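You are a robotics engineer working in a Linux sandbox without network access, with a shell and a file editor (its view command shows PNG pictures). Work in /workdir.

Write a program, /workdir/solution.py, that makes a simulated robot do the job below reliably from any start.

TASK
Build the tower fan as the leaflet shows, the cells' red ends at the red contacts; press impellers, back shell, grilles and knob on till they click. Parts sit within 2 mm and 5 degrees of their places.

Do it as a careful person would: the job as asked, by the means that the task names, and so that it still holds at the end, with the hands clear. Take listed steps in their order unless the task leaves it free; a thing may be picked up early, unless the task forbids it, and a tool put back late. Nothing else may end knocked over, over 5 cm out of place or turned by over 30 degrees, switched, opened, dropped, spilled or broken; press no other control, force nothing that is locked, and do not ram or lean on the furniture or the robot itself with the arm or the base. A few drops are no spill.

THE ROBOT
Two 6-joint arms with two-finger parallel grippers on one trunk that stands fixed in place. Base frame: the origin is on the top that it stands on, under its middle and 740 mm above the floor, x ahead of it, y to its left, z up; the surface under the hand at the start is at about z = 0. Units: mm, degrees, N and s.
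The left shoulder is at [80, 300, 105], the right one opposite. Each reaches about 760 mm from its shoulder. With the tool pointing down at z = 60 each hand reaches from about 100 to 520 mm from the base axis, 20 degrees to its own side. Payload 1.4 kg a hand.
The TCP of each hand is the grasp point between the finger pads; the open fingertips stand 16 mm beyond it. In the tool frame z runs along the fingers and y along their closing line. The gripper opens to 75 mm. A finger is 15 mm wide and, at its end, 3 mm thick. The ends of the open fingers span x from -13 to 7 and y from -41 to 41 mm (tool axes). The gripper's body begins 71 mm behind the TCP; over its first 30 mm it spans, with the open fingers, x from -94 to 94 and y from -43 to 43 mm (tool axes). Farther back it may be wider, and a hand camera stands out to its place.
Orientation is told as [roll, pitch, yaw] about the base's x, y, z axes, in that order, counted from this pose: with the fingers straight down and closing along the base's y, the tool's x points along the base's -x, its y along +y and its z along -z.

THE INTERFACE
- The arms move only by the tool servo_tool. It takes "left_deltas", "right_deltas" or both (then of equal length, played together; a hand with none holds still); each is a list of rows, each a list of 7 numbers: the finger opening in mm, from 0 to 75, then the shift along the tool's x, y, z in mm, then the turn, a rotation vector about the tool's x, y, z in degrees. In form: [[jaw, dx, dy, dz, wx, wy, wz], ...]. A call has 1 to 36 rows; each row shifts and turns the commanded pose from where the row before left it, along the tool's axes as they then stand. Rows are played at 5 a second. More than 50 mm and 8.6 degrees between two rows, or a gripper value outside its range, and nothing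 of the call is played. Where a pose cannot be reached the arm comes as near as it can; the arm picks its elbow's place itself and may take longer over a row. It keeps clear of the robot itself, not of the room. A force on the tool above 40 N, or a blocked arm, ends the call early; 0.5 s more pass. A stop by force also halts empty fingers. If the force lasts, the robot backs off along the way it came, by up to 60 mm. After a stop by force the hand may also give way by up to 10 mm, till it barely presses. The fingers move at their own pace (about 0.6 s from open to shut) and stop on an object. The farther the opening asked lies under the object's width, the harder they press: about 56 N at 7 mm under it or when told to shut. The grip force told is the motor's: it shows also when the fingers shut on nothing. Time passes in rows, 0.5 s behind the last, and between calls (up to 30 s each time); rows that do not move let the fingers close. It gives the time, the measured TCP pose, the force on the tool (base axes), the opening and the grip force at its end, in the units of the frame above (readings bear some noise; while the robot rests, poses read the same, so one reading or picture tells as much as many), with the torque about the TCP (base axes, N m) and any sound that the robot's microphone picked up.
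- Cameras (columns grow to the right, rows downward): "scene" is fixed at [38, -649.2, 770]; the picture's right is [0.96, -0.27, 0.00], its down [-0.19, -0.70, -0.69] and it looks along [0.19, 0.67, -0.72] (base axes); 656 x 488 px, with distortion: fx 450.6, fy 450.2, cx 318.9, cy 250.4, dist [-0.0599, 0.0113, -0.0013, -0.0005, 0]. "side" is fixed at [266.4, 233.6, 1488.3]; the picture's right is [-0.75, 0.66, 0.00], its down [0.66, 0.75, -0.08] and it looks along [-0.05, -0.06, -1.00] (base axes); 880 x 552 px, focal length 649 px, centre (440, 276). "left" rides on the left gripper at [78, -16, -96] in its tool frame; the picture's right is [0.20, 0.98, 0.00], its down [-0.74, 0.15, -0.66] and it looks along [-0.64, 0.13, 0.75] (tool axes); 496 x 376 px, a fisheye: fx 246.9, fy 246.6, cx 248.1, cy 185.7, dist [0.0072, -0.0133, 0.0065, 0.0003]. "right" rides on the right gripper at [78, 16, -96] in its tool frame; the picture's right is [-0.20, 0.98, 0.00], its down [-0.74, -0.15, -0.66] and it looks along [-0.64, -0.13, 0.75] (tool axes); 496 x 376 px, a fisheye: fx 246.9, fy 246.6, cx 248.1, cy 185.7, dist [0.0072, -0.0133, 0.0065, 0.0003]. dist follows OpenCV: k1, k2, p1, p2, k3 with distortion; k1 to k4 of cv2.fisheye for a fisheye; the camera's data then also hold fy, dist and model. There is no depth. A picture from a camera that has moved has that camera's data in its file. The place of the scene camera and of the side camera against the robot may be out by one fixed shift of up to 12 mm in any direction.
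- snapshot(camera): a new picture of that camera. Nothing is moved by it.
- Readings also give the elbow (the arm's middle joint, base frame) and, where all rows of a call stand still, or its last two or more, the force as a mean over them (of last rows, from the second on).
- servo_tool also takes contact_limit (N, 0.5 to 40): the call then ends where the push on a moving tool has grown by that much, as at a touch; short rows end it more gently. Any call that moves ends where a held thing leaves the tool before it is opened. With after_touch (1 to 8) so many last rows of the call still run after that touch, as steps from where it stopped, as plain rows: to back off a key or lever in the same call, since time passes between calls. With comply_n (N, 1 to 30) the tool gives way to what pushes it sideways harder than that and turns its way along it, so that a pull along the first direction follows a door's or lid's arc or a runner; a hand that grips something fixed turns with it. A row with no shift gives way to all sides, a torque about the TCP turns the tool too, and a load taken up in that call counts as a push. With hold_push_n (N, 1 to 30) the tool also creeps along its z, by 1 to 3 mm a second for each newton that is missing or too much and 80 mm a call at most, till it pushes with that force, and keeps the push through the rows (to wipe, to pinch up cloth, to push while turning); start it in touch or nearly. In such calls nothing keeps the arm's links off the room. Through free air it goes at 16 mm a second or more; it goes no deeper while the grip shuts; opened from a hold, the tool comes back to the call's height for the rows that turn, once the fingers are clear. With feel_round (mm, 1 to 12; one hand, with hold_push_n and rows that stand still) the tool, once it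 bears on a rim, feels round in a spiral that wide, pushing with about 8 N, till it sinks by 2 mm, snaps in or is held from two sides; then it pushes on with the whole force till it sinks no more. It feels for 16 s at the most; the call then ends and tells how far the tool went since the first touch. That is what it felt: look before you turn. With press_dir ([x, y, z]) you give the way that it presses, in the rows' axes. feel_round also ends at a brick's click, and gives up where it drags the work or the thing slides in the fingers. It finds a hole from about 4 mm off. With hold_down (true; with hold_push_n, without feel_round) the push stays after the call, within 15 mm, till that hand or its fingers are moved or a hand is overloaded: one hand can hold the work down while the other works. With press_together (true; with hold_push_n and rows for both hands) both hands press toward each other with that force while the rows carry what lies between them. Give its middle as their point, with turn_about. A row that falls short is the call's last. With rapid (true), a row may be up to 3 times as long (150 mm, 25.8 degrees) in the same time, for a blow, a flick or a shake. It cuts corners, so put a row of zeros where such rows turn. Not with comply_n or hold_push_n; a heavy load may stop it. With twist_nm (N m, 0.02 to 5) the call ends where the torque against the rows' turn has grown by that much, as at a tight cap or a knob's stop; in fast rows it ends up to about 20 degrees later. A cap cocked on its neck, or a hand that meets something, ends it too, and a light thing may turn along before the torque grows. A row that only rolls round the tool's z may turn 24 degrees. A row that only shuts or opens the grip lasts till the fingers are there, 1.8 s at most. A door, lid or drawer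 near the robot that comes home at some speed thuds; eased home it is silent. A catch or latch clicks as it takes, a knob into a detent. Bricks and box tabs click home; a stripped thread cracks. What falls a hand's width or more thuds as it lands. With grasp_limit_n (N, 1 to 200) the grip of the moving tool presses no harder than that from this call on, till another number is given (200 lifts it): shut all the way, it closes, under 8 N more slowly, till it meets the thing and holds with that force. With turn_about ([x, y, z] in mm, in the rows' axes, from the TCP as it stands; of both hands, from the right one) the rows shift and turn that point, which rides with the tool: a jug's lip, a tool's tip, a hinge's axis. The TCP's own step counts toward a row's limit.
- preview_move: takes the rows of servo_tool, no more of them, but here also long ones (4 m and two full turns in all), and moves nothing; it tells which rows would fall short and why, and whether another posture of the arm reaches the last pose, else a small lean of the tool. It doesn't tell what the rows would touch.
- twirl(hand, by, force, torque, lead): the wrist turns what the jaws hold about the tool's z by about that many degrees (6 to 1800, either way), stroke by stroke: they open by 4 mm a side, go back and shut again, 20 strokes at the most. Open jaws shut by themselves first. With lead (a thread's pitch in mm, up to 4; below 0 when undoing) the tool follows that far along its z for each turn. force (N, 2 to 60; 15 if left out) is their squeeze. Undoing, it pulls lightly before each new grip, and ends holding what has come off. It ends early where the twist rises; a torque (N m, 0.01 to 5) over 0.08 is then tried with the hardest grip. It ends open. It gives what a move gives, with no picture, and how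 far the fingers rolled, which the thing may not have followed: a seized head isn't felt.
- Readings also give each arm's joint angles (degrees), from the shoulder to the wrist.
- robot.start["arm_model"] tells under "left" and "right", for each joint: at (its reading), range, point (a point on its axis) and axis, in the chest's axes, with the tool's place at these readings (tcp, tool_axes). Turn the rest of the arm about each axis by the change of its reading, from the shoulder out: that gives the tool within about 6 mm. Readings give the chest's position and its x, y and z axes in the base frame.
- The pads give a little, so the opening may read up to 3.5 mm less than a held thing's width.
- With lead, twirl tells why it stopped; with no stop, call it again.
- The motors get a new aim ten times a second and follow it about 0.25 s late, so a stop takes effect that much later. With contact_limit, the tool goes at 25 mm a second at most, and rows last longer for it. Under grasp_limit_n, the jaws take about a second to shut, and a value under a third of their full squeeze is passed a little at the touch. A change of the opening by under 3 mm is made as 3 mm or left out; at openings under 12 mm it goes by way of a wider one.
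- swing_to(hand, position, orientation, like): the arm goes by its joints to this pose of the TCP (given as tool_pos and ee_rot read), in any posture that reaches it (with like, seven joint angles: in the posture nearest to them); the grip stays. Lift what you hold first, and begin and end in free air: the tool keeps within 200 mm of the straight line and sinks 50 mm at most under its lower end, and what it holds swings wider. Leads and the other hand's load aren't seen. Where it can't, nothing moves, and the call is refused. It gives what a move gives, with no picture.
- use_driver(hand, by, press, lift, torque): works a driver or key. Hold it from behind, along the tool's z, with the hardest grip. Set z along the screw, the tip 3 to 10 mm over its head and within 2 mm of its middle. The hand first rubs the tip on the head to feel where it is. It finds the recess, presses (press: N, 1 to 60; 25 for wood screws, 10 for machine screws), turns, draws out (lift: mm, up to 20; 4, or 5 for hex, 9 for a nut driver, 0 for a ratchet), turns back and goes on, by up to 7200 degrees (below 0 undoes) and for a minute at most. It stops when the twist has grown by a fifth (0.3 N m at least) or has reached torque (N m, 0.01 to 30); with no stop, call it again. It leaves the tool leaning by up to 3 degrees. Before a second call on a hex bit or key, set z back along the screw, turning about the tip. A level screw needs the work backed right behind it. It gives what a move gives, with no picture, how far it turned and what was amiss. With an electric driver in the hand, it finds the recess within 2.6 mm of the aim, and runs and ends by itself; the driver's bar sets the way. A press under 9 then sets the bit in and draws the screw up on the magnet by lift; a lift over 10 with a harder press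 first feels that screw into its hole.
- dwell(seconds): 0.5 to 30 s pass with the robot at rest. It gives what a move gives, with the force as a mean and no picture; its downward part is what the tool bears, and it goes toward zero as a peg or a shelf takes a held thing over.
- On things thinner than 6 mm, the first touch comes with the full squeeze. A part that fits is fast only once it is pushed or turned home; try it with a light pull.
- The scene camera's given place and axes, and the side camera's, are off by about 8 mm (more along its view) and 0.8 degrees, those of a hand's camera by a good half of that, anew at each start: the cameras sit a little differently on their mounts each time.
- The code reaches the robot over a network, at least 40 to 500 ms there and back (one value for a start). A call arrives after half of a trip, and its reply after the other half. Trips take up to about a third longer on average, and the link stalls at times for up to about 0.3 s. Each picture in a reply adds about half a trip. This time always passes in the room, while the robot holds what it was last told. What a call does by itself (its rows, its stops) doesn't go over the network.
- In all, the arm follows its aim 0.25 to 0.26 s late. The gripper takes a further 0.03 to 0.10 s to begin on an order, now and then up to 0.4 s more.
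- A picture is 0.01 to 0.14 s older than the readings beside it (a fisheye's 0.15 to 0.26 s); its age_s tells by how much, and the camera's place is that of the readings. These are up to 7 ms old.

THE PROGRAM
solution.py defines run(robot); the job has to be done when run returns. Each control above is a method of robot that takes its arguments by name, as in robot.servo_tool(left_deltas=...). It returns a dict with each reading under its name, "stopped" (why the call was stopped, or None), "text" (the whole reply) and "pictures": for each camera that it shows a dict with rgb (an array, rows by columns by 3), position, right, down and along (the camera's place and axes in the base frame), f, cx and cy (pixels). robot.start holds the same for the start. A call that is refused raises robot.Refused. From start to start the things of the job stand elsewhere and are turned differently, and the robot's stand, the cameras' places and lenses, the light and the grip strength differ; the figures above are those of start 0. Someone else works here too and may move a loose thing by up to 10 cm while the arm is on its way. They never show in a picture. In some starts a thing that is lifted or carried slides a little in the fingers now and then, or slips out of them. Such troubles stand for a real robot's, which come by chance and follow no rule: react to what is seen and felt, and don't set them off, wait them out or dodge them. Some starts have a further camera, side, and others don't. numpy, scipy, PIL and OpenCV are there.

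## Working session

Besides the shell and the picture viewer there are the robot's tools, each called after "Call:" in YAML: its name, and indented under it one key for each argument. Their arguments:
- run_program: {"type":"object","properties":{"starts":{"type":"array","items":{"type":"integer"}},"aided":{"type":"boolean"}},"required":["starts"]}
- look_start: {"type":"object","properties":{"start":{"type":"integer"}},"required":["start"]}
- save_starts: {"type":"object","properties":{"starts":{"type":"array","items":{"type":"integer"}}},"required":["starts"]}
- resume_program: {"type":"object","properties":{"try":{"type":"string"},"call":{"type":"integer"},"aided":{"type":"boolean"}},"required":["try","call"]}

Start 0 reads:
t: 0.0
left_tool_pos: [397.5, 294.4, 117.6]
left_ee_rot: [-0.7, 0.1, 0.2]
left_ft_force: [0.4, 0.4, 0.4]
left_torque: [0.01, 0.01, 0.01]
left_grip_width: 74.9
left_grip_force: 0.1
left_joint angles: [0.5, 24.7, 0.0, 76.2, 79.3, 89.3, 0.7]
left_elbow: [189.8, 299.0, 345.2]
right_tool_pos: [397.6, -294.9, 125.0]
right_ee_rot: [0.6, 0.6, -0.4]
right_ft_force: [0.5, 0.1, 0.3]
right_torque: [0.0, 0.02, 0.03]
right_grip_width: 74.9
right_grip_force: 0.1
right_joint angles: [0.5, 25.2, 0.0, 73.8, 81.6, 89.3, 0.8]
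right_elbow: [192.9, -299.1, 344.0]
chest position: [0.1, -0.0, 105.0]
chest axes: [[1.0, 0.0, 0.0], [0.0, 1.0, 0.0], [0.0, 0.0, 1.0]]
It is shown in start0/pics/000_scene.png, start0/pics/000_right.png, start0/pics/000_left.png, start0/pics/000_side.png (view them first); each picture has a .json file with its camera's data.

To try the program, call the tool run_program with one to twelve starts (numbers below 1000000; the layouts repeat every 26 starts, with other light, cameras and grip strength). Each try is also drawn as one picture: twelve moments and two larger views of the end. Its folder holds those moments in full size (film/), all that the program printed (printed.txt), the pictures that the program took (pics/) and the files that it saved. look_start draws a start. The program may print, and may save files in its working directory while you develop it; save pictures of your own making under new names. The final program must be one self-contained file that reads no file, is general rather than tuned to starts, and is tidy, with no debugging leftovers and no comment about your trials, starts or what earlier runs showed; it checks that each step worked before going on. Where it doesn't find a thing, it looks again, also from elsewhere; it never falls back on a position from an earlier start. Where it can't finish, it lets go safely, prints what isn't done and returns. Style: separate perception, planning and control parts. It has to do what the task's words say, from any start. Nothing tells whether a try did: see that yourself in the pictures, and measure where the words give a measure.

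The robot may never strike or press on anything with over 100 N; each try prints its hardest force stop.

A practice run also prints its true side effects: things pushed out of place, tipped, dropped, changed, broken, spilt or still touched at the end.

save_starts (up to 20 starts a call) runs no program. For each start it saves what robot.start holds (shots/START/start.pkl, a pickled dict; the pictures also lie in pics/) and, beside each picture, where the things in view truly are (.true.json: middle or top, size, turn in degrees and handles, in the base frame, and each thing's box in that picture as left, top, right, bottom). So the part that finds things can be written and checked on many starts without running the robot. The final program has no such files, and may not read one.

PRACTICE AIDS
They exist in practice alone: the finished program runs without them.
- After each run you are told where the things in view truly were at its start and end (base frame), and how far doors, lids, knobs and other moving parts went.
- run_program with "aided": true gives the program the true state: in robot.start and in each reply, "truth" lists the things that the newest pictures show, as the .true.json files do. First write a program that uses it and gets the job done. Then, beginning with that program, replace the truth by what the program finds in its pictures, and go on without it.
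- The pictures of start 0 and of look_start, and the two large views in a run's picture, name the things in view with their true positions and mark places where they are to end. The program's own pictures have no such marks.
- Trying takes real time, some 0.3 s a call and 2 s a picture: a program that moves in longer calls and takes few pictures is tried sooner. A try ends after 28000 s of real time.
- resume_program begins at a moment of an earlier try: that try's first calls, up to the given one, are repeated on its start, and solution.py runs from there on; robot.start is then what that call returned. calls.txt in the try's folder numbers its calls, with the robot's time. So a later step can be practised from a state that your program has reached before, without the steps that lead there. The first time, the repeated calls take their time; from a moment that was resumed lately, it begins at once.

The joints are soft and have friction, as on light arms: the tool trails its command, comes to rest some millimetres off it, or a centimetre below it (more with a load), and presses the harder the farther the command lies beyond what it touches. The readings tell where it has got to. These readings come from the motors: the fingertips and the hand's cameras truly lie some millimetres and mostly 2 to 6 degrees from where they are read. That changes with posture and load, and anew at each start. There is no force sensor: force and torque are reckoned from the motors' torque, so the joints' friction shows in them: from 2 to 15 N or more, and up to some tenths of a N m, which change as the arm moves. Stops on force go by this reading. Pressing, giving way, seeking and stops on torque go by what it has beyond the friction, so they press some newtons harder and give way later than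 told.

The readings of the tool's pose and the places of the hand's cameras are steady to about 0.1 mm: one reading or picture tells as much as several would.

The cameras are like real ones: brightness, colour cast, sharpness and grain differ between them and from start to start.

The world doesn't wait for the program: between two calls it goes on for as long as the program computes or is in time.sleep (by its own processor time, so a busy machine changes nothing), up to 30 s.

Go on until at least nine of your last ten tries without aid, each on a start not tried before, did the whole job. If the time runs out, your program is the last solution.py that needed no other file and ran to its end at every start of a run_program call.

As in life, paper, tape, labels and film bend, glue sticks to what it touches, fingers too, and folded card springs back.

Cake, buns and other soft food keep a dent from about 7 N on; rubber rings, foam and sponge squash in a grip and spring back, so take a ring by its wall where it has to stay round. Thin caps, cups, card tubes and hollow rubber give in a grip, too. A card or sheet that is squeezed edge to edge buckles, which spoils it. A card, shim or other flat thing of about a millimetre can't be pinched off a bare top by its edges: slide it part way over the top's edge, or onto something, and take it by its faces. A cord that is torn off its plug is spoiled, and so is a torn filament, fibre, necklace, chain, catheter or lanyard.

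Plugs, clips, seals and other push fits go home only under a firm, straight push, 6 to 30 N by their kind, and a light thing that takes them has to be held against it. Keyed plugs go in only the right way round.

```bash
cd /workdir; ls -laR . | head -50; cat start0/pics/*.json; nproc; free -g; python3 -V; pip list 2>/dev/null
```

```text
.:
total 16
drwxr-xr-x  4 agent agent 4096 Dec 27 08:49 .
drwxr-xr-x 22 root  root  4096 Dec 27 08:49 ..
drwxr-xr-x  2 agent agent 4096 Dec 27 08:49 pics
drwxr-xr-x  3 agent agent 4096 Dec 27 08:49 start0

./pics:
total 8
drwxr-xr-x 2 agent agent 4096 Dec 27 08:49 .
drwxr-xr-x 4 agent agent 4096 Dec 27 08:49 ..

./start0:
total 12
drwxr-xr-x 3 agent agent 4096 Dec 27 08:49 .
drwxr-xr-x 4 agent agent 4096 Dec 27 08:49 ..
drwxr-xr-x 2 agent agent 4096 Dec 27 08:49 pics

./start0/pics:
total 1640
drwxr-xr-x 2 agent agent   4096 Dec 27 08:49 .
drwxr-xr-x 3 agent agent   4096 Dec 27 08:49 ..
-rw-r--r-- 1 agent agent    272 Jan  1  1970 000_left.json
-rw-r--r-- 1 agent agent 285953 Jan  1  1970 000_left.png
-rw-r--r-- 1 agent agent    270 Jan  1  1970 000_right.json
-rw-r--r-- 1 agent agent 279569 Jan  1  1970 000_right.png
-rw-r--r-- 1 agent agent    275 Jan  1  1970 000_scene.json
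-rw-r--r-- 1 agent agent 489015 Jan  1  1970 000_scene.png
-rw-r--r-- 1 agent agent    196 Jan  1  1970 000_side.json
-rw-r--r-- 1 agent agent 592063 Jan  1  1970 000_side.png
{"position": [320.1, 279.3, 214.5], "right": [-0.2071, 0.9783, -0.0115], "down": [0.7388, 0.1641, 0.6537], "along": [0.6413, 0.1268, -0.7567], "f": 246.9, "cx": 248.1, "cy": 185.7, "fy": 246.6, "dist": [0.0072, -0.0133, 0.0065, 0.0003], "model": "fisheye", "age_s": 0.191}{"position": [320.8, -279.8, 221.7], "right": [0.2084, 0.978, 0.0098], "down": [0.7439, -0.165, 0.6477], "along": [0.635, -0.1276, -0.7619], "f": 246.9, "cx": 248.1, "cy": 185.7, "fy": 246.6, "dist": [0.0072, -0.0133, 0.0065, 0.0003], "model": "fisheye", "age_s": 0.198}{"position": [38.0, -649.2, 770.0], "right": [0.9633, -0.2684, 0.0], "down": [-0.1937, -0.6951, -0.6923], "along": [0.1858, 0.6669, -0.7216], "f": 450.6, "cx": 318.9, "cy": 250.4, "fy": 450.2, "dist": [-0.0599, 0.0113, -0.0013, -0.0005, 0], "model": "radial", "age_s": 0.072}{"position": [266.4, 233.6, 1488.3], "right": [-0.7528, 0.6583, 0.0], "down": [0.6561, 0.7503, -0.0817], "along": [-0.0538, -0.0615, -0.9967], "f": 649.4, "cx": 440.0, "cy": 276.0, "age_s": 0.067}2
               total        used        free      shared  buff/cache   available
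Mem:               3           0           3           0           0           3
Swap:              0           0           0
Python 3.13.15
```

View /workdir/start0/pics/000_scene.png

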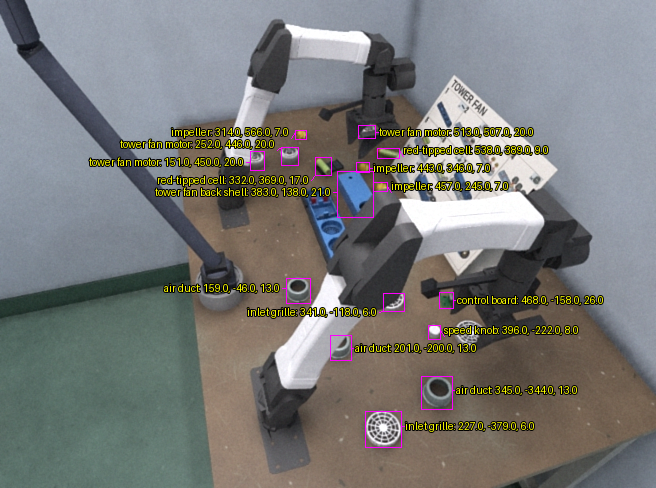

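View /workdir/start0/pics/000_side.png

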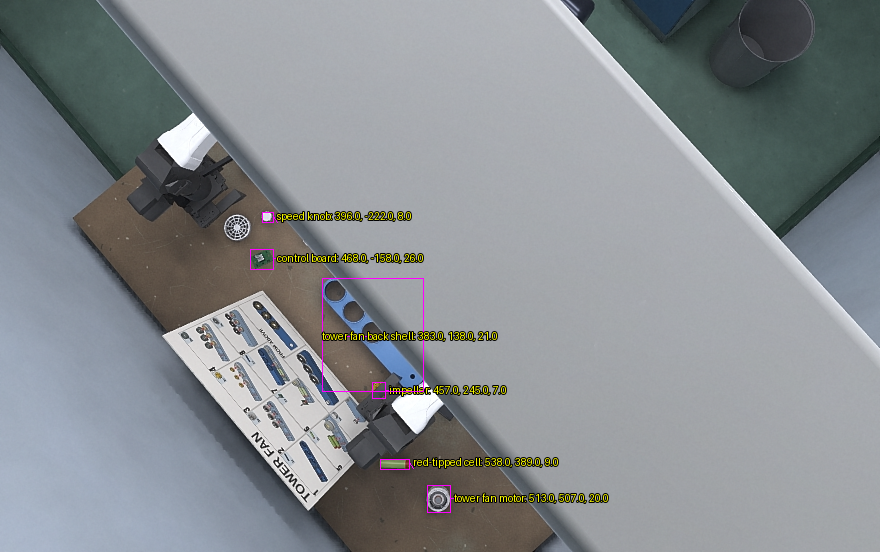

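View /workdir/start0/pics/000_left.png

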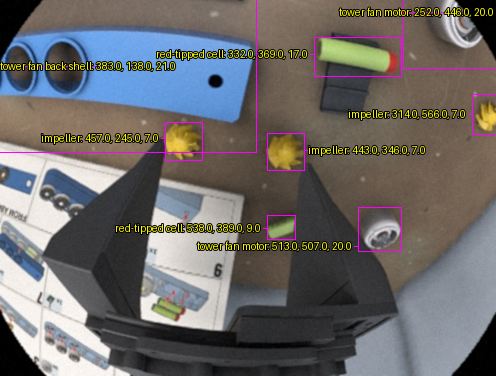

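View /workdir/start0/pics/000_right.png

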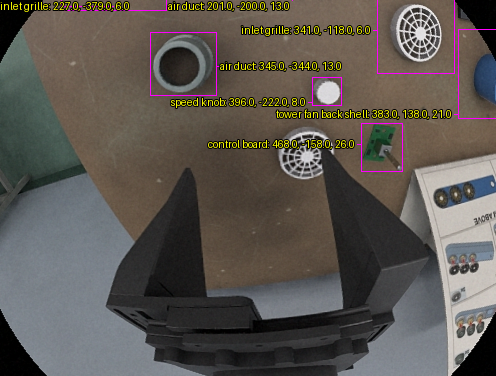

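Call:
save_starts:
  starts: [0,1,2,3,4,5,6,7,8,9,10,11,12,13,14,15,16,17,18,19]

```text
shots/0: start.pkl, pics/000_scene.true.json, pics/000_right.true.json, pics/000_left.true.json, pics/000_side.true.json
shots/1: start.pkl, pics/000_scene.true.json, pics/000_right.true.json, pics/000_left.true.json, pics/000_side.true.json
shots/2: start.pkl, pics/000_scene.true.json, pics/000_right.true.json, pics/000_left.true.json, pics/000_side.true.json
shots/3: start.pkl, pics/000_scene.true.json, pics/000_right.true.json, pics/000_left.true.json, pics/000_side.true.json
shots/4: start.pkl, pics/000_scene.true.json, pics/000_right.true.json, pics/000_left.true.json, pics/000_side.true.json
shots/5: start.pkl, pics/000_scene.true.json, pics/000_right.true.json, pics/000_left.true.json, pics/000_side.true.json
shots/6: start.pkl, pics/000_scene.true.json, pics/000_right.true.json, pics/000_left.true.json, pics/000_side.true.json
shots/7: start.pkl, pics/000_scene.true.json, pics/000_right.true.json, pics/000_left.true.json, pics/000_side.true.json
shots/8: start.pkl, pics/000_scene.true.json, pics/000_right.true.json, pics/000_left.true.json, pics/000_side.true.json
shots/9: start.pkl, pics/000_scene.true.json, pics/000_right.true.json, pics/000_left.true.json, pics/000_side.true.json
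shots/10: start.pkl, pics/000_scene.true.json, pics/000_right.true.json, pics/000_left.true.json, pics/000_side.true.json
shots/11: start.pkl, pics/000_scene.true.json, pics/000_right.true.json, pics/000_left.true.json, pics/000_side.true.json
shots/12: start.pkl, pics/000_scene.true.json, pics/000_right.true.json, pics/000_left.true.json, pics/000_side.true.json
shots/13: start.pkl, pics/000_scene.true.json, pics/000_right.true.json, pics/000_left.true.json, pics/000_side.true.json
shots/14: start.pkl, pics/000_scene.true.json, pics/000_right.true.json, pics/000_left.true.json, pics/000_side.true.json
shots/15: start.pkl, pics/000_scene.true.json, pics/000_right.true.json, pics/000_left.true.json, pics/000_side.true.json
shots/16: start.pkl, pics/000_scene.true.json, pics/000_right.true.json, pics/000_left.true.json, pics/000_side.true.json
shots/17: start.pkl, pics/000_scene.true.json, pics/000_right.true.json, pics/000_left.true.json, pics/000_side.true.json
shots/18: start.pkl, pics/000_scene.true.json, pics/000_right.true.json, pics/000_left.true.json, pics/000_side.true.json
shots/19: start.pkl, pics/000_scene.true.json, pics/000_right.true.json, pics/000_left.true.json, pics/000_side.true.json
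```

Call:
save_starts:
  starts: [20,21,22,23,24,25]

```text
shots/20: start.pkl, pics/000_scene.true.json, pics/000_right.true.json, pics/000_left.true.json, pics/000_side.true.json
shots/21: start.pkl, pics/000_scene.true.json, pics/000_right.true.json, pics/000_left.true.json, pics/000_side.true.json
shots/22: start.pkl, pics/000_scene.true.json, pics/000_right.true.json, pics/000_left.true.json, pics/000_side.true.json
shots/23: start.pkl, pics/000_scene.true.json, pics/000_right.true.json, pics/000_left.true.json, pics/000_side.true.json
shots/24: start.pkl, pics/000_scene.true.json, pics/000_right.true.json, pics/000_left.true.json, pics/000_side.true.json
shots/25: start.pkl, pics/000_scene.true.json, pics/000_right.true.json, pics/000_left.true.json, pics/000_side.true.json
```

```bash
cd /workdir; cat shots/0/pics/000_scene.true.json; echo; cat shots/0/pics/000_left.true.json; echo; python3 -c "
import pickle
s=pickle.load(open('shots/0/start.pkl','rb'))
for k,v in s.items():
    if k=='pictures':
        for c,p in v.items(): print(c,{a:(b if a!='rgb' else b.shape) for a,b in p.items()})
    else: print(k,':',v)
"
```

```text
{"time_s": 0.0, "things": [{"name": "tower fan motor", "centre": [151.0, 450.0, 20.0], "size": [50.0, 50.0, 39.0], "yaw": 158.0, "tilt": 0, "foot_top_z": [0.0, 39.0], "box": [250, 151, 264, 170]}, {"name": "air duct", "centre": [159.0, -46.0, 13.0], "size": [52.0, 52.0, 26.0], "yaw": 29.0, "tilt": 0, "foot_top_z": [0.0, 26.0], "box": [286, 278, 310, 303]}, {"name": "tower fan motor", "centre": [513.0, 507.0, 20.0], "size": [50.0, 50.0, 39.0], "yaw": 20.0, "tilt": 0, "foot_top_z": [0.0, 39.0], "box": [358, 125, 375, 138]}, {"name": "air duct", "centre": [201.0, -200.0, 13.0], "size": [52.0, 52.0, 26.0], "yaw": 16.0, "tilt": 0, "foot_top_z":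 [0.0, 26.0], "box": [330, 335, 351, 360]}, {"name": "tower fan motor", "centre": [252.0, 446.0, 20.0], "size": [50.0, 50.0, 39.0], "yaw": 152.0, "tilt": 0, "foot_top_z": [0.0, 39.0], "box": [281, 147, 298, 165]}, {"name": "air duct", "centre": [345.0, -344.0, 13.0], "size": [52.0, 52.0, 26.0], "yaw": 18.0, "tilt": 0, "foot_top_z": [0.0, 26.0], "box": [421, 376, 452, 409]}, {"name": "red-tipped cell", "centre": [332.0, 369.0, 17.0], "size": [65.0, 17.0, 17.0], "yaw": -78.0, "tilt": 0, "foot_top_z": [8.0, 25.0], "box": [315, 157, 331, 175]}, {"name": "red-tipped cell", "centre": [538.0, 389.0, 9.0], "size": [65.0, 17.0, 17.0], "yaw": -43.0, "tilt": 0, "foot_top_z": [0.0, 17.0], "box": [377, 148, 399, 158]}, {"name": "control board", "centre": [468.0, -158.0, 26.0], "size": [30.0, 46.0, 51.0], "yaw": 75.0, "tilt": 0, "foot_top_z": [0.0, 51.0], "box": [439, 292, 453, 308]}, {"name": "impeller", "centre": [457.0, 245.0, 7.0], "size": [37.0, 37.0, 14.0], "yaw": -2.0, "tilt": 0, "foot_top_z": [0.0, 15.0], "box": [373, 182, 387, 191]}, {"name": "impeller", "centre": [443.0, 346.0, 7.0], "size": [37.0, 37.0, 14.0], "yaw": -135.0, "tilt": 0, "foot_top_z": [0.0, 15.0], "box": [356, 162, 369, 172]}, {"name": "impeller", "centre": [314.0, 566.0, 7.0], "size": [37.0, 37.0, 14.0], "yaw": 86.0, "tilt": 0, "foot_top_z": [0.0, 15.0], "box": [295, 130, 306, 139]}, {"name": "tower fan back shell", "centre": [383.0, 138.0, 21.0], "size": [307.0, 60.0, 42.0], "yaw": -89.0, "tilt": 0, "foot_top_z": [0.0, 43.0], "box": [337, 171, 373, 217]}, {"name": "speed knob", "centre": [396.0, -222.0, 8.0], "size": [22.0, 22.0, 15.0], "yaw": -150.0, "tilt": 0, "foot_top_z": [0.0, 15.0], "box": [428, 325, 440, 339]}, {"name": "inlet grille", "centre": [341.0, -118.0, 6.0], "size": [59.0, 59.0, 12.0], "yaw":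 146.0, "tilt": 0, "foot_top_z": [0.0, 12.0], "box": [383, 293, 404, 311]}, {"name": "inlet grille", "centre": [227.0, -379.0, 6.0], "size": [59.0, 59.0, 12.0], "yaw": 1.0, "tilt": 0, "foot_top_z": [0.0, 12.0], "box": [365, 411, 401, 447]}]}
{"time_s": 0.0, "things": [{"name": "tower fan motor", "centre": [151.0, 450.0, 20.0], "size": [50.0, 50.0, 39.0], "yaw": 158.0, "tilt": 0, "foot_top_z": [0.0, 39.0]}, {"name": "air duct", "centre": [159.0, -46.0, 13.0], "size": [52.0, 52.0, 26.0], "yaw": 29.0, "tilt": 0, "foot_top_z": [0.0, 26.0]}, {"name": "tower fan motor", "centre": [513.0, 507.0, 20.0], "size": [50.0, 50.0, 39.0], "yaw": 20.0, "tilt": 0, "foot_top_z": [0.0, 39.0], "box": [358, 207, 401, 251]}, {"name": "air duct", "centre": [201.0, -200.0, 13.0], "size": [52.0, 52.0, 26.0], "yaw": 16.0, "tilt": 0, "foot_top_z": [0.0, 26.0]}, {"name": "tower fan motor", "centre": [252.0, 446.0, 20.0], "size": [50.0, 50.0, 39.0], "yaw": 152.0, "tilt": 0, "foot_top_z": [0.0, 39.0], "box": [403, -38, 504, 68]}, {"name": "air duct", "centre": [345.0, -344.0, 13.0], "size": [52.0, 52.0, 26.0], "yaw": 18.0, "tilt": 0, "foot_top_z": [0.0, 26.0]}, {"name": "red-tipped cell", "centre": [332.0, 369.0, 17.0], "size": [65.0, 17.0, 17.0], "yaw": -78.0, "tilt": 0, "foot_top_z": [8.0, 25.0], "box": [314, 37, 401, 76]}, {"name": "red-tipped cell", "centre": [538.0, 389.0, 9.0], "size": [65.0, 17.0, 17.0], "yaw": -43.0, "tilt": 0, "foot_top_z": [0.0, 17.0], "box": [267, 215, 295, 239]}, {"name": "control board", "centre": [468.0, -158.0, 26.0], "size": [30.0, 46.0, 51.0], "yaw": 75.0, "tilt": 0, "foot_top_z": [0.0, 51.0]}, {"name": "impeller", "centre": [457.0, 245.0, 7.0], "size": [37.0, 37.0, 14.0], "yaw": -2.0, "tilt": 0, "foot_top_z": [0.0, 15.0], "box": [165, 122, 202, 160]}, {"name": "impeller",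 "centre": [443.0, 346.0, 7.0], "size": [37.0, 37.0, 14.0], "yaw": -135.0, "tilt": 0, "foot_top_z": [0.0, 15.0], "box": [267, 133, 304, 170]}, {"name": "impeller", "centre": [314.0, 566.0, 7.0], "size": [37.0, 37.0, 14.0], "yaw": 86.0, "tilt": 0, "foot_top_z": [0.0, 15.0], "box": [472, 94, 503, 134]}, {"name": "tower fan back shell", "centre": [383.0, 138.0, 21.0], "size": [307.0, 60.0, 42.0], "yaw": -89.0, "tilt": 0, "foot_top_z": [0.0, 43.0], "box": [-31, -33, 256, 152]}, {"name": "speed knob", "centre": [396.0, -222.0, 8.0], "size": [22.0, 22.0, 15.0], "yaw": -150.0, "tilt": 0, "foot_top_z": [0.0, 15.0]}, {"name": "inlet grille", "centre": [341.0, -118.0, 6.0], "size": [59.0, 59.0, 12.0], "yaw": 146.0, "tilt": 0, "foot_top_z": [0.0, 12.0]}, {"name": "inlet grille", "centre": [227.0, -379.0, 6.0], "size": [59.0, 59.0, 12.0], "yaw": 1.0, "tilt": 0, "foot_top_z": [0.0, 12.0]}]}
stopped : None
text : t: 0.0
left_tool_pos: [397.5, 294.4, 117.6]
left_ee_rot: [-0.7, 0.1, 0.2]
left_ft_force: [0.4, 0.4, 0.4]
left_torque: [0.01, 0.01, 0.01]
left_grip_width: 74.9
left_grip_force: 0.1
left_joint angles: [0.5, 24.7, 0.0, 76.2, 79.3, 89.3, 0.7]
left_elbow: [189.8, 299.0, 345.2]
right_tool_pos: [397.6, -294.9, 125.0]
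right_ee_rot: [0.6, 0.6, -0.4]
right_ft_force: [0.5, 0.1, 0.3]
right_torque: [0.0, 0.02, 0.03]
right_grip_width: 74.9
right_grip_force: 0.1
right_joint angles: [0.5, 25.2, 0.0, 73.8, 81.6, 89.3, 0.8]
right_elbow: [192.9, -299.1, 344.0]
chest position: [0.1, -0.0, 105.0]
chest axes: [[1.0, 0.0, 0.0], [0.0, 1.0, 0.0], [0.0, 0.0, 1.0]]
t : 0.0
left_tool_pos : [397.5, 294.4, 117.6]
left_ee_rot : [-0.7, 0.1, 0.2]
left_ft_force : [0.4, 0.4, 0.4]
left_torque : [0.01, 0.01, 0.01]
left_grip_width : 74.9
left_grip_force : 0.1
left_joint angles : [0.5, 24.7, 0.0, 76.2, 79.3, 89.3, 0.7]
left_elbow : [189.8, 299.0, 345.2]
right_tool_pos : [397.6, -294.9, 125.0]
right_ee_rot : [0.6, 0.6, -0.4]
right_ft_force : [0.5, 0.1, 0.3]
right_torque : [0.0, 0.02, 0.03]
right_grip_width : 74.9
right_grip_force : 0.1
right_joint angles : [0.5, 25.2, 0.0, 73.8, 81.6, 89.3, 0.8]
right_elbow : [192.9, -299.1, 344.0]
chest position : [0.1, -0.0, 105.0]
chest axes : [[1.0, 0.0, 0.0], [0.0, 1.0, 0.0], [0.0, 0.0, 1.0]]
scene {'position': array([  38. , -649.2,  770. ]), 'right': array([ 0.9633, -0.2684,  0.    ]), 'down': array([-0.1937, -0.6951, -0.6923]), 'along': array([ 0.1858,  0.6669, -0.7216]), 'f': 450.6, 'cx': 318.9, 'cy': 250.4, 'fy': 450.2, 'dist': array([-0.0599,  0.0113, -0.0013, -0.0005,  0.    ]), 'model': 'radial', 'age_s': 0.072, 'rgb': (488, 656, 3)}
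right {'position': array([ 320.8, -279.8,  221.7]), 'right': array([0.2084, 0.978 , 0.0098]), 'down': array([ 0.7439, -0.165 ,  0.6477]), 'along': array([ 0.635 , -0.1276, -0.7619]), 'f': 246.9, 'cx': 248.1, 'cy': 185.7, 'fy': 246.6, 'dist': array([ 0.0072, -0.0133,  0.0065,  0.0003]), 'model': 'fisheye', 'age_s': 0.198, 'rgb': (376, 496, 3)}
left {'position': array([320.1, 279.3, 214.5]), 'right': array([-0.2071,  0.9783, -0.0115]), 'down': array([0.7388, 0.1641, 0.6537]), 'along': array([ 0.6413,  0.1268, -0.7567]), 'f': 246.9, 'cx': 248.1, 'cy': 185.7, 'fy': 246.6, 'dist': array([ 0.0072, -0.0133,  0.0065,  0.0003]), 'model': 'fisheye', 'age_s': 0.191, 'rgb': (376, 496, 3)}
side {'position': array([ 266.4,  233.6, 1488.3]), 'right': array([-0.7528,  0.6583,  0.    ]), 'down': array([ 0.6561,  0.7503, -0.0817]), 'along': array([-0.0538, -0.0615, -0.9967]), 'f': 649.4, 'cx': 440.0, 'cy': 276.0, 'age_s': 0.067, 'rgb': (552, 880, 3)}
arm_model : {'left': {'at': [0.49, 24.67, 0.0, 76.17, 79.27, 89.26, 0.66], 'range': [[-148.0, 173.0], [-88.0, 118.0], [0.0, 0.0], [2.0, 175.0], [-88.0, 88.0], [2.0, 178.0], [-118.0, 118.0]], 'point': [[60.0, 300.0, -40.9], [80.0, 299.8, 0.0], [80.0, 299.8, 0.0], [190.2, 298.9, 239.9], [442.1, 296.7, 252.8], [481.4, 296.4, 178.7], [441.9, 296.3, 143.5]], 'axis': [[0.0, 0.0, -1.0], [0.0085, 1.0, 0.0], [0.0, 0.0, 0.0], [0.0085, 1.0, 0.0], [0.0085, 1.0, 0.0], [1.0, -0.0085, -0.0019], [0.002, 0.0128, 0.9999]], 'slides': [False, False, False, False, False, False, False], 'tcp': [397.6, 294.5, 12.6], 'tool_axes': [[-1.0, -0.003, 0.002], [-0.0031, 0.9999, -0.0128], [-0.002, -0.0128, -0.9999]]}, 'right': {'at': [0.46, 25.23, 0.0, 73.79, 81.56, 89.35, 0.81], 'range': [[-148.0, 173.0], [-88.0, 118.0], [0.0, 0.0], [2.0, 175.0], [-88.0, 88.0], [2.0, 178.0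], [-118.0, 118.0]], 'point': [[60.0, -300.0, -40.9], [80.0, -299.8, 0.0], [80.0, -299.8, 0.0], [192.5, -298.9, 238.9], [443.9, -296.9, 259.7], [482.6, -296.6, 185.3], [442.8, -296.5, 150.4]], 'axis': [[0.0, 0.0, 1.0], [-0.008, 1.0, 0.0], [0.0, 0.0, 0.0], [-0.008, 1.0, 0.0], [-0.008, 1.0, 0.0], [-0.9999, -0.008, 0.0101], [-0.0102, 0.0113, -0.9999]], 'slides': [False, False, False, False, False, False, False], 'tcp': [397.5, -294.8, 19.9], 'tool_axes': [[-0.9999, 0.0061, 0.0102], [0.0062, 0.9999, 0.0113], [-0.0102, 0.0113, -0.9999]]}}
```

```bash
cd /workdir; mkdir -p v; cat > mont.py <<'E'
import cv2, numpy as np, sys
def montage(ims, cols, labels=None):
    h=max(i.shape[0] for i in ims); w=max(i.shape[1] for i in ims)
    rows=(len(ims)+cols-1)//cols
    M=np.zeros((rows*h,cols*w,3),np.uint8)
    for k,i in enumerate(ims):
        if i.ndim==2: i=cv2.cvtColor(i,cv2.COLOR_GRAY2BGR)
        M[k//cols*h:k//cols*h+i.shape[0],k%cols*w:k%cols*w+i.shape[1]]=i
        if labels: cv2.putText(M,str(labels[k]),(k%cols*w+4,k//cols*h+18),0,0.6,(0,255,255),2)
    return M
E
python3 -c "
from mont import *
import pickle
S=[pickle.load(open(f'shots/{i}/start.pkl','rb')) for i in range(26)]
for i,s in enumerate(S): print(i,list(s['pictures']),s['left_tool_pos'],s['right_tool_pos'],s['chest position'],s['pictures']['scene']['position'],s['pictures']['scene']['rgb'].shape,s['pictures']['left']['rgb'].shape,s['pictures']['left']['f'], s['pictures'].get('side',{}).get('position'))
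for k in range(0,26,9):
    cv2.imwrite(f'v/sc{k}.png',montage([s['pictures']['scene']['rgb'][:,:,::-1] for s in S[k:k+9]],3,list(range(k,k+9))))
L=[(i,s['pictures']['side']['rgb'][:,:,::-1]) for i,s in enumerate(S) if 'side' in s['pictures']]
cv2.imwrite('v/side.png',montage([l[1] for l in L[:6]],2,[l[0] for l in L]))
"
```

```text
0 ['scene', 'right', 'left', 'side'] [397.5, 294.4, 117.6] [397.6, -294.9, 125.0] [0.1, -0.0, 105.0] [  38.  -649.2  770. ] (488, 656, 3) (376, 496, 3) 246.9 [ 266.4  233.6 1488.3]
1 ['scene', 'right', 'left', 'side'] [397.6, 293.8, 116.8] [398.0, -294.0, 124.6] [0.0, -0.3, 105.1] [-739.4 -853.5  878.9] (488, 656, 3) (376, 496, 3) 246.9 [ 116.2 -208.7 1191.2]
2 ['scene', 'right', 'left', 'side'] [397.9, 294.0, 117.5] [398.3, -294.3, 125.3] [-0.1, -0.1, 105.0] [ -85.3 -462.5  955.2] (488, 656, 3) (376, 496, 3) 246.9 [ 176.1  370.8 1526.7]
3 ['scene', 'right', 'left', 'side'] [397.4, 294.3, 131.0] [398.1, -294.9, 126.2] [-0.0, 0.1, 105.2] [-908.1 -897.6 1094.9] (488, 656, 3) (376, 496, 3) 246.9 [-195.1  220.3 1499.2]
4 ['scene', 'right', 'left', 'side'] [398.5, 294.6, 127.1] [396.0, -294.4, 128.1] [-0.1, 0.1, 105.1] [  13.1 -637.7  909.2] (488, 656, 3) (376, 496, 3) 246.9 [ 322.  -144.5 1153.5]
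5 ['scene', 'right', 'left', 'side'] [397.5, 293.2, 107.8] [398.5, -294.2, 124.5] [0.1, 0.1, 105.0] [-124.3 -594.6  725.5] (488, 656, 3) (376, 496, 3) 246.9 [ 397.2  290.  1478.1]
6 ['scene', 'right', 'left', 'side'] [397.3, 294.0, 118.1] [398.7, -294.4, 125.2] [0.0, 0.1, 105.1] [ -451.7 -1017.5  1460.8] (488, 656, 3) (376, 496, 3) 246.9 [  61.   183.3 1053.4]
7 ['scene', 'right', 'left', 'side'] [397.8, 293.7, 120.9] [398.8, -294.1, 126.8] [0.0, 0.0, 105.2] [ -401.6 -1012.6  1511.1] (488, 656, 3) (376, 496, 3) 246.9 [-383.7 -845.5  410.5]
8 ['scene', 'right', 'left', 'side'] [396.9, 294.4, 109.8] [397.7, -294.1, 124.2] [0.0, 0.1, 105.0] [-358.3 -709.1 1215.9] (488, 656, 3) (376, 496, 3) 246.9 [ -24.6 -210.6 1144.4]
9 ['scene', 'right', 'left', 'side'] [397.3, 294.0, 116.3] [398.8, -293.8, 124.1] [-0.1, -0.0, 105.1] [-52.9 610.9 968.8] (488, 656, 3) (376, 496, 3) 246.9 [-255.1  187.7 1393.7]
10 ['scene', 'right', 'left', 'side'] [398.6, 293.8, 111.8] [398.0, -295.0, 125.2] [-0.0, 0.1, 105.0] [-175.6 -328.8  836.4] (488, 656, 3) (376, 496, 3) 246.9 [  14.1  319.7 1105.2]
11 ['scene', 'right', 'left', 'side'] [397.2, 294.1, 117.5] [397.6, -293.8, 125.4] [-0.0, 0.1, 105.2] [-193.8 -605.7 1002.6] (488, 656, 3) (376, 496, 3) 246.9 [-192.9  229.9 1002.6]
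12 ['scene', 'right', 'left', 'side'] [396.5, 294.3, 117.6] [398.1, -294.1, 124.8] [0.0, -0.0, 105.0] [ -22.4 -926.6 1163. ] (488, 656, 3) (376, 496, 3) 246.9 [ -491.  -1067.2   678.4]
13 ['scene', 'right', 'left', 'side'] [398.0, 293.8, 124.9] [394.8, -294.5, 129.3] [-0.1, 0.1, 105.1] [-60.5 605.7 984.4] (488, 656, 3) (376, 496, 3) 246.9 [-234.9  207.6 1437.7]
14 ['scene', 'right', 'left', 'side'] [397.4, 293.5, 120.4] [398.1, -294.4, 126.6] [0.1, -0.2, 104.7] [-287.8 -835.2 1039.9] (488, 656, 3) (376, 496, 3) 246.9 [  53.7 -258.8 1100.8]
15 ['scene', 'right', 'left', 'side'] [397.2, 293.8, 120.5] [397.0, -294.3, 125.9] [-0.0, 0.2, 104.9] [  53.5 -491.8  989.3] (488, 656, 3) (376, 496, 3) 246.9 [-122.   435.8  990.2]
16 ['scene', 'right', 'left', 'side'] [396.4, 294.2, 117.5] [397.4, -294.1, 124.7] [0.2, -0.1, 105.0] [-436.4 -596.2 1049.5] (488, 656, 3) (376, 496, 3) 246.9 [-234.6  408.3 1415.9]
17 ['scene', 'right', 'left', 'side'] [397.4, 294.7, 117.2] [398.1, -293.9, 125.0] [0.1, -0.0, 105.0] [-353.2 -681.  1141.4] (488, 656, 3) (376, 496, 3) 246.9 [  44.8  108.1 1139.8]
18 ['scene', 'right', 'left', 'side'] [398.4, 293.8, 129.9] [397.4, -293.9, 129.8] [0.0, -0.0, 105.0] [ 604.5 -881.1  911.8] (488, 656, 3) (376, 496, 3) 246.9 [-115.5  432.6 1472.6]
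19 ['scene', 'right', 'left', 'side'] [394.5, 294.3, 119.6] [397.9, -293.8, 125.0] [0.1, 0.0, 105.0] [  25.3 -633.8  977.2] (488, 656, 3) (376, 496, 3) 246.9 [ 111.4 -317.8 1517. ]
20 ['scene', 'right', 'left', 'side'] [397.9, 293.7, 117.2] [398.0, -294.4, 125.0] [0.1, -0.2, 105.0] [ -326.2 -1085.1   847.9] (488, 656, 3) (376, 496, 3) 246.9 [   3.7  -42.7 1197.5]
21 ['scene', 'right', 'left', 'side'] [188.5, 629.0, 111.7] [398.4, -295.5, 125.3] [-0.0, 0.1, 105.0] [ -57.3 -353.2  875.6] (488, 656, 3) (376, 496, 3) 246.9 [  20.2  267.2 1099.3]
22 ['scene', 'right', 'left', 'side'] [187.9, 629.4, 102.7] [398.8, -294.8, 132.5] [-0.1, 0.0, 104.9] [ -658.8 -1407.1  1420.9] (488, 656, 3) (376, 496, 3) 246.9 [  52.7   17.9 1115. ]
23 ['scene', 'right', 'left', 'side'] [397.2, 293.7, 117.8] [397.7, -294.2, 125.2] [-0.0, 0.0, 105.0] [-176.1 -927.2 1192.4] (488, 656, 3) (376, 496, 3) 246.9 [-129.5   54.9 1486.1]
24 ['scene', 'right', 'left', 'side'] [397.5, 293.8, 108.8] [398.9, -293.7, 125.0] [0.1, 0.0, 105.0] [ 599.3 -441.1  953. ] (488, 656, 3) (376, 496, 3) 246.9 [ -13.2   99.9 1174.2]
25 ['scene', 'right', 'left', 'side'] [397.2, 294.3, 122.2] [397.1, -294.9, 127.5] [0.1, 0.0, 105.1] [ 126.1 -784.5 1173.7] (488, 656, 3) (376, 496, 3) 246.9 [ -674.7 -1512.   1431.8]
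```

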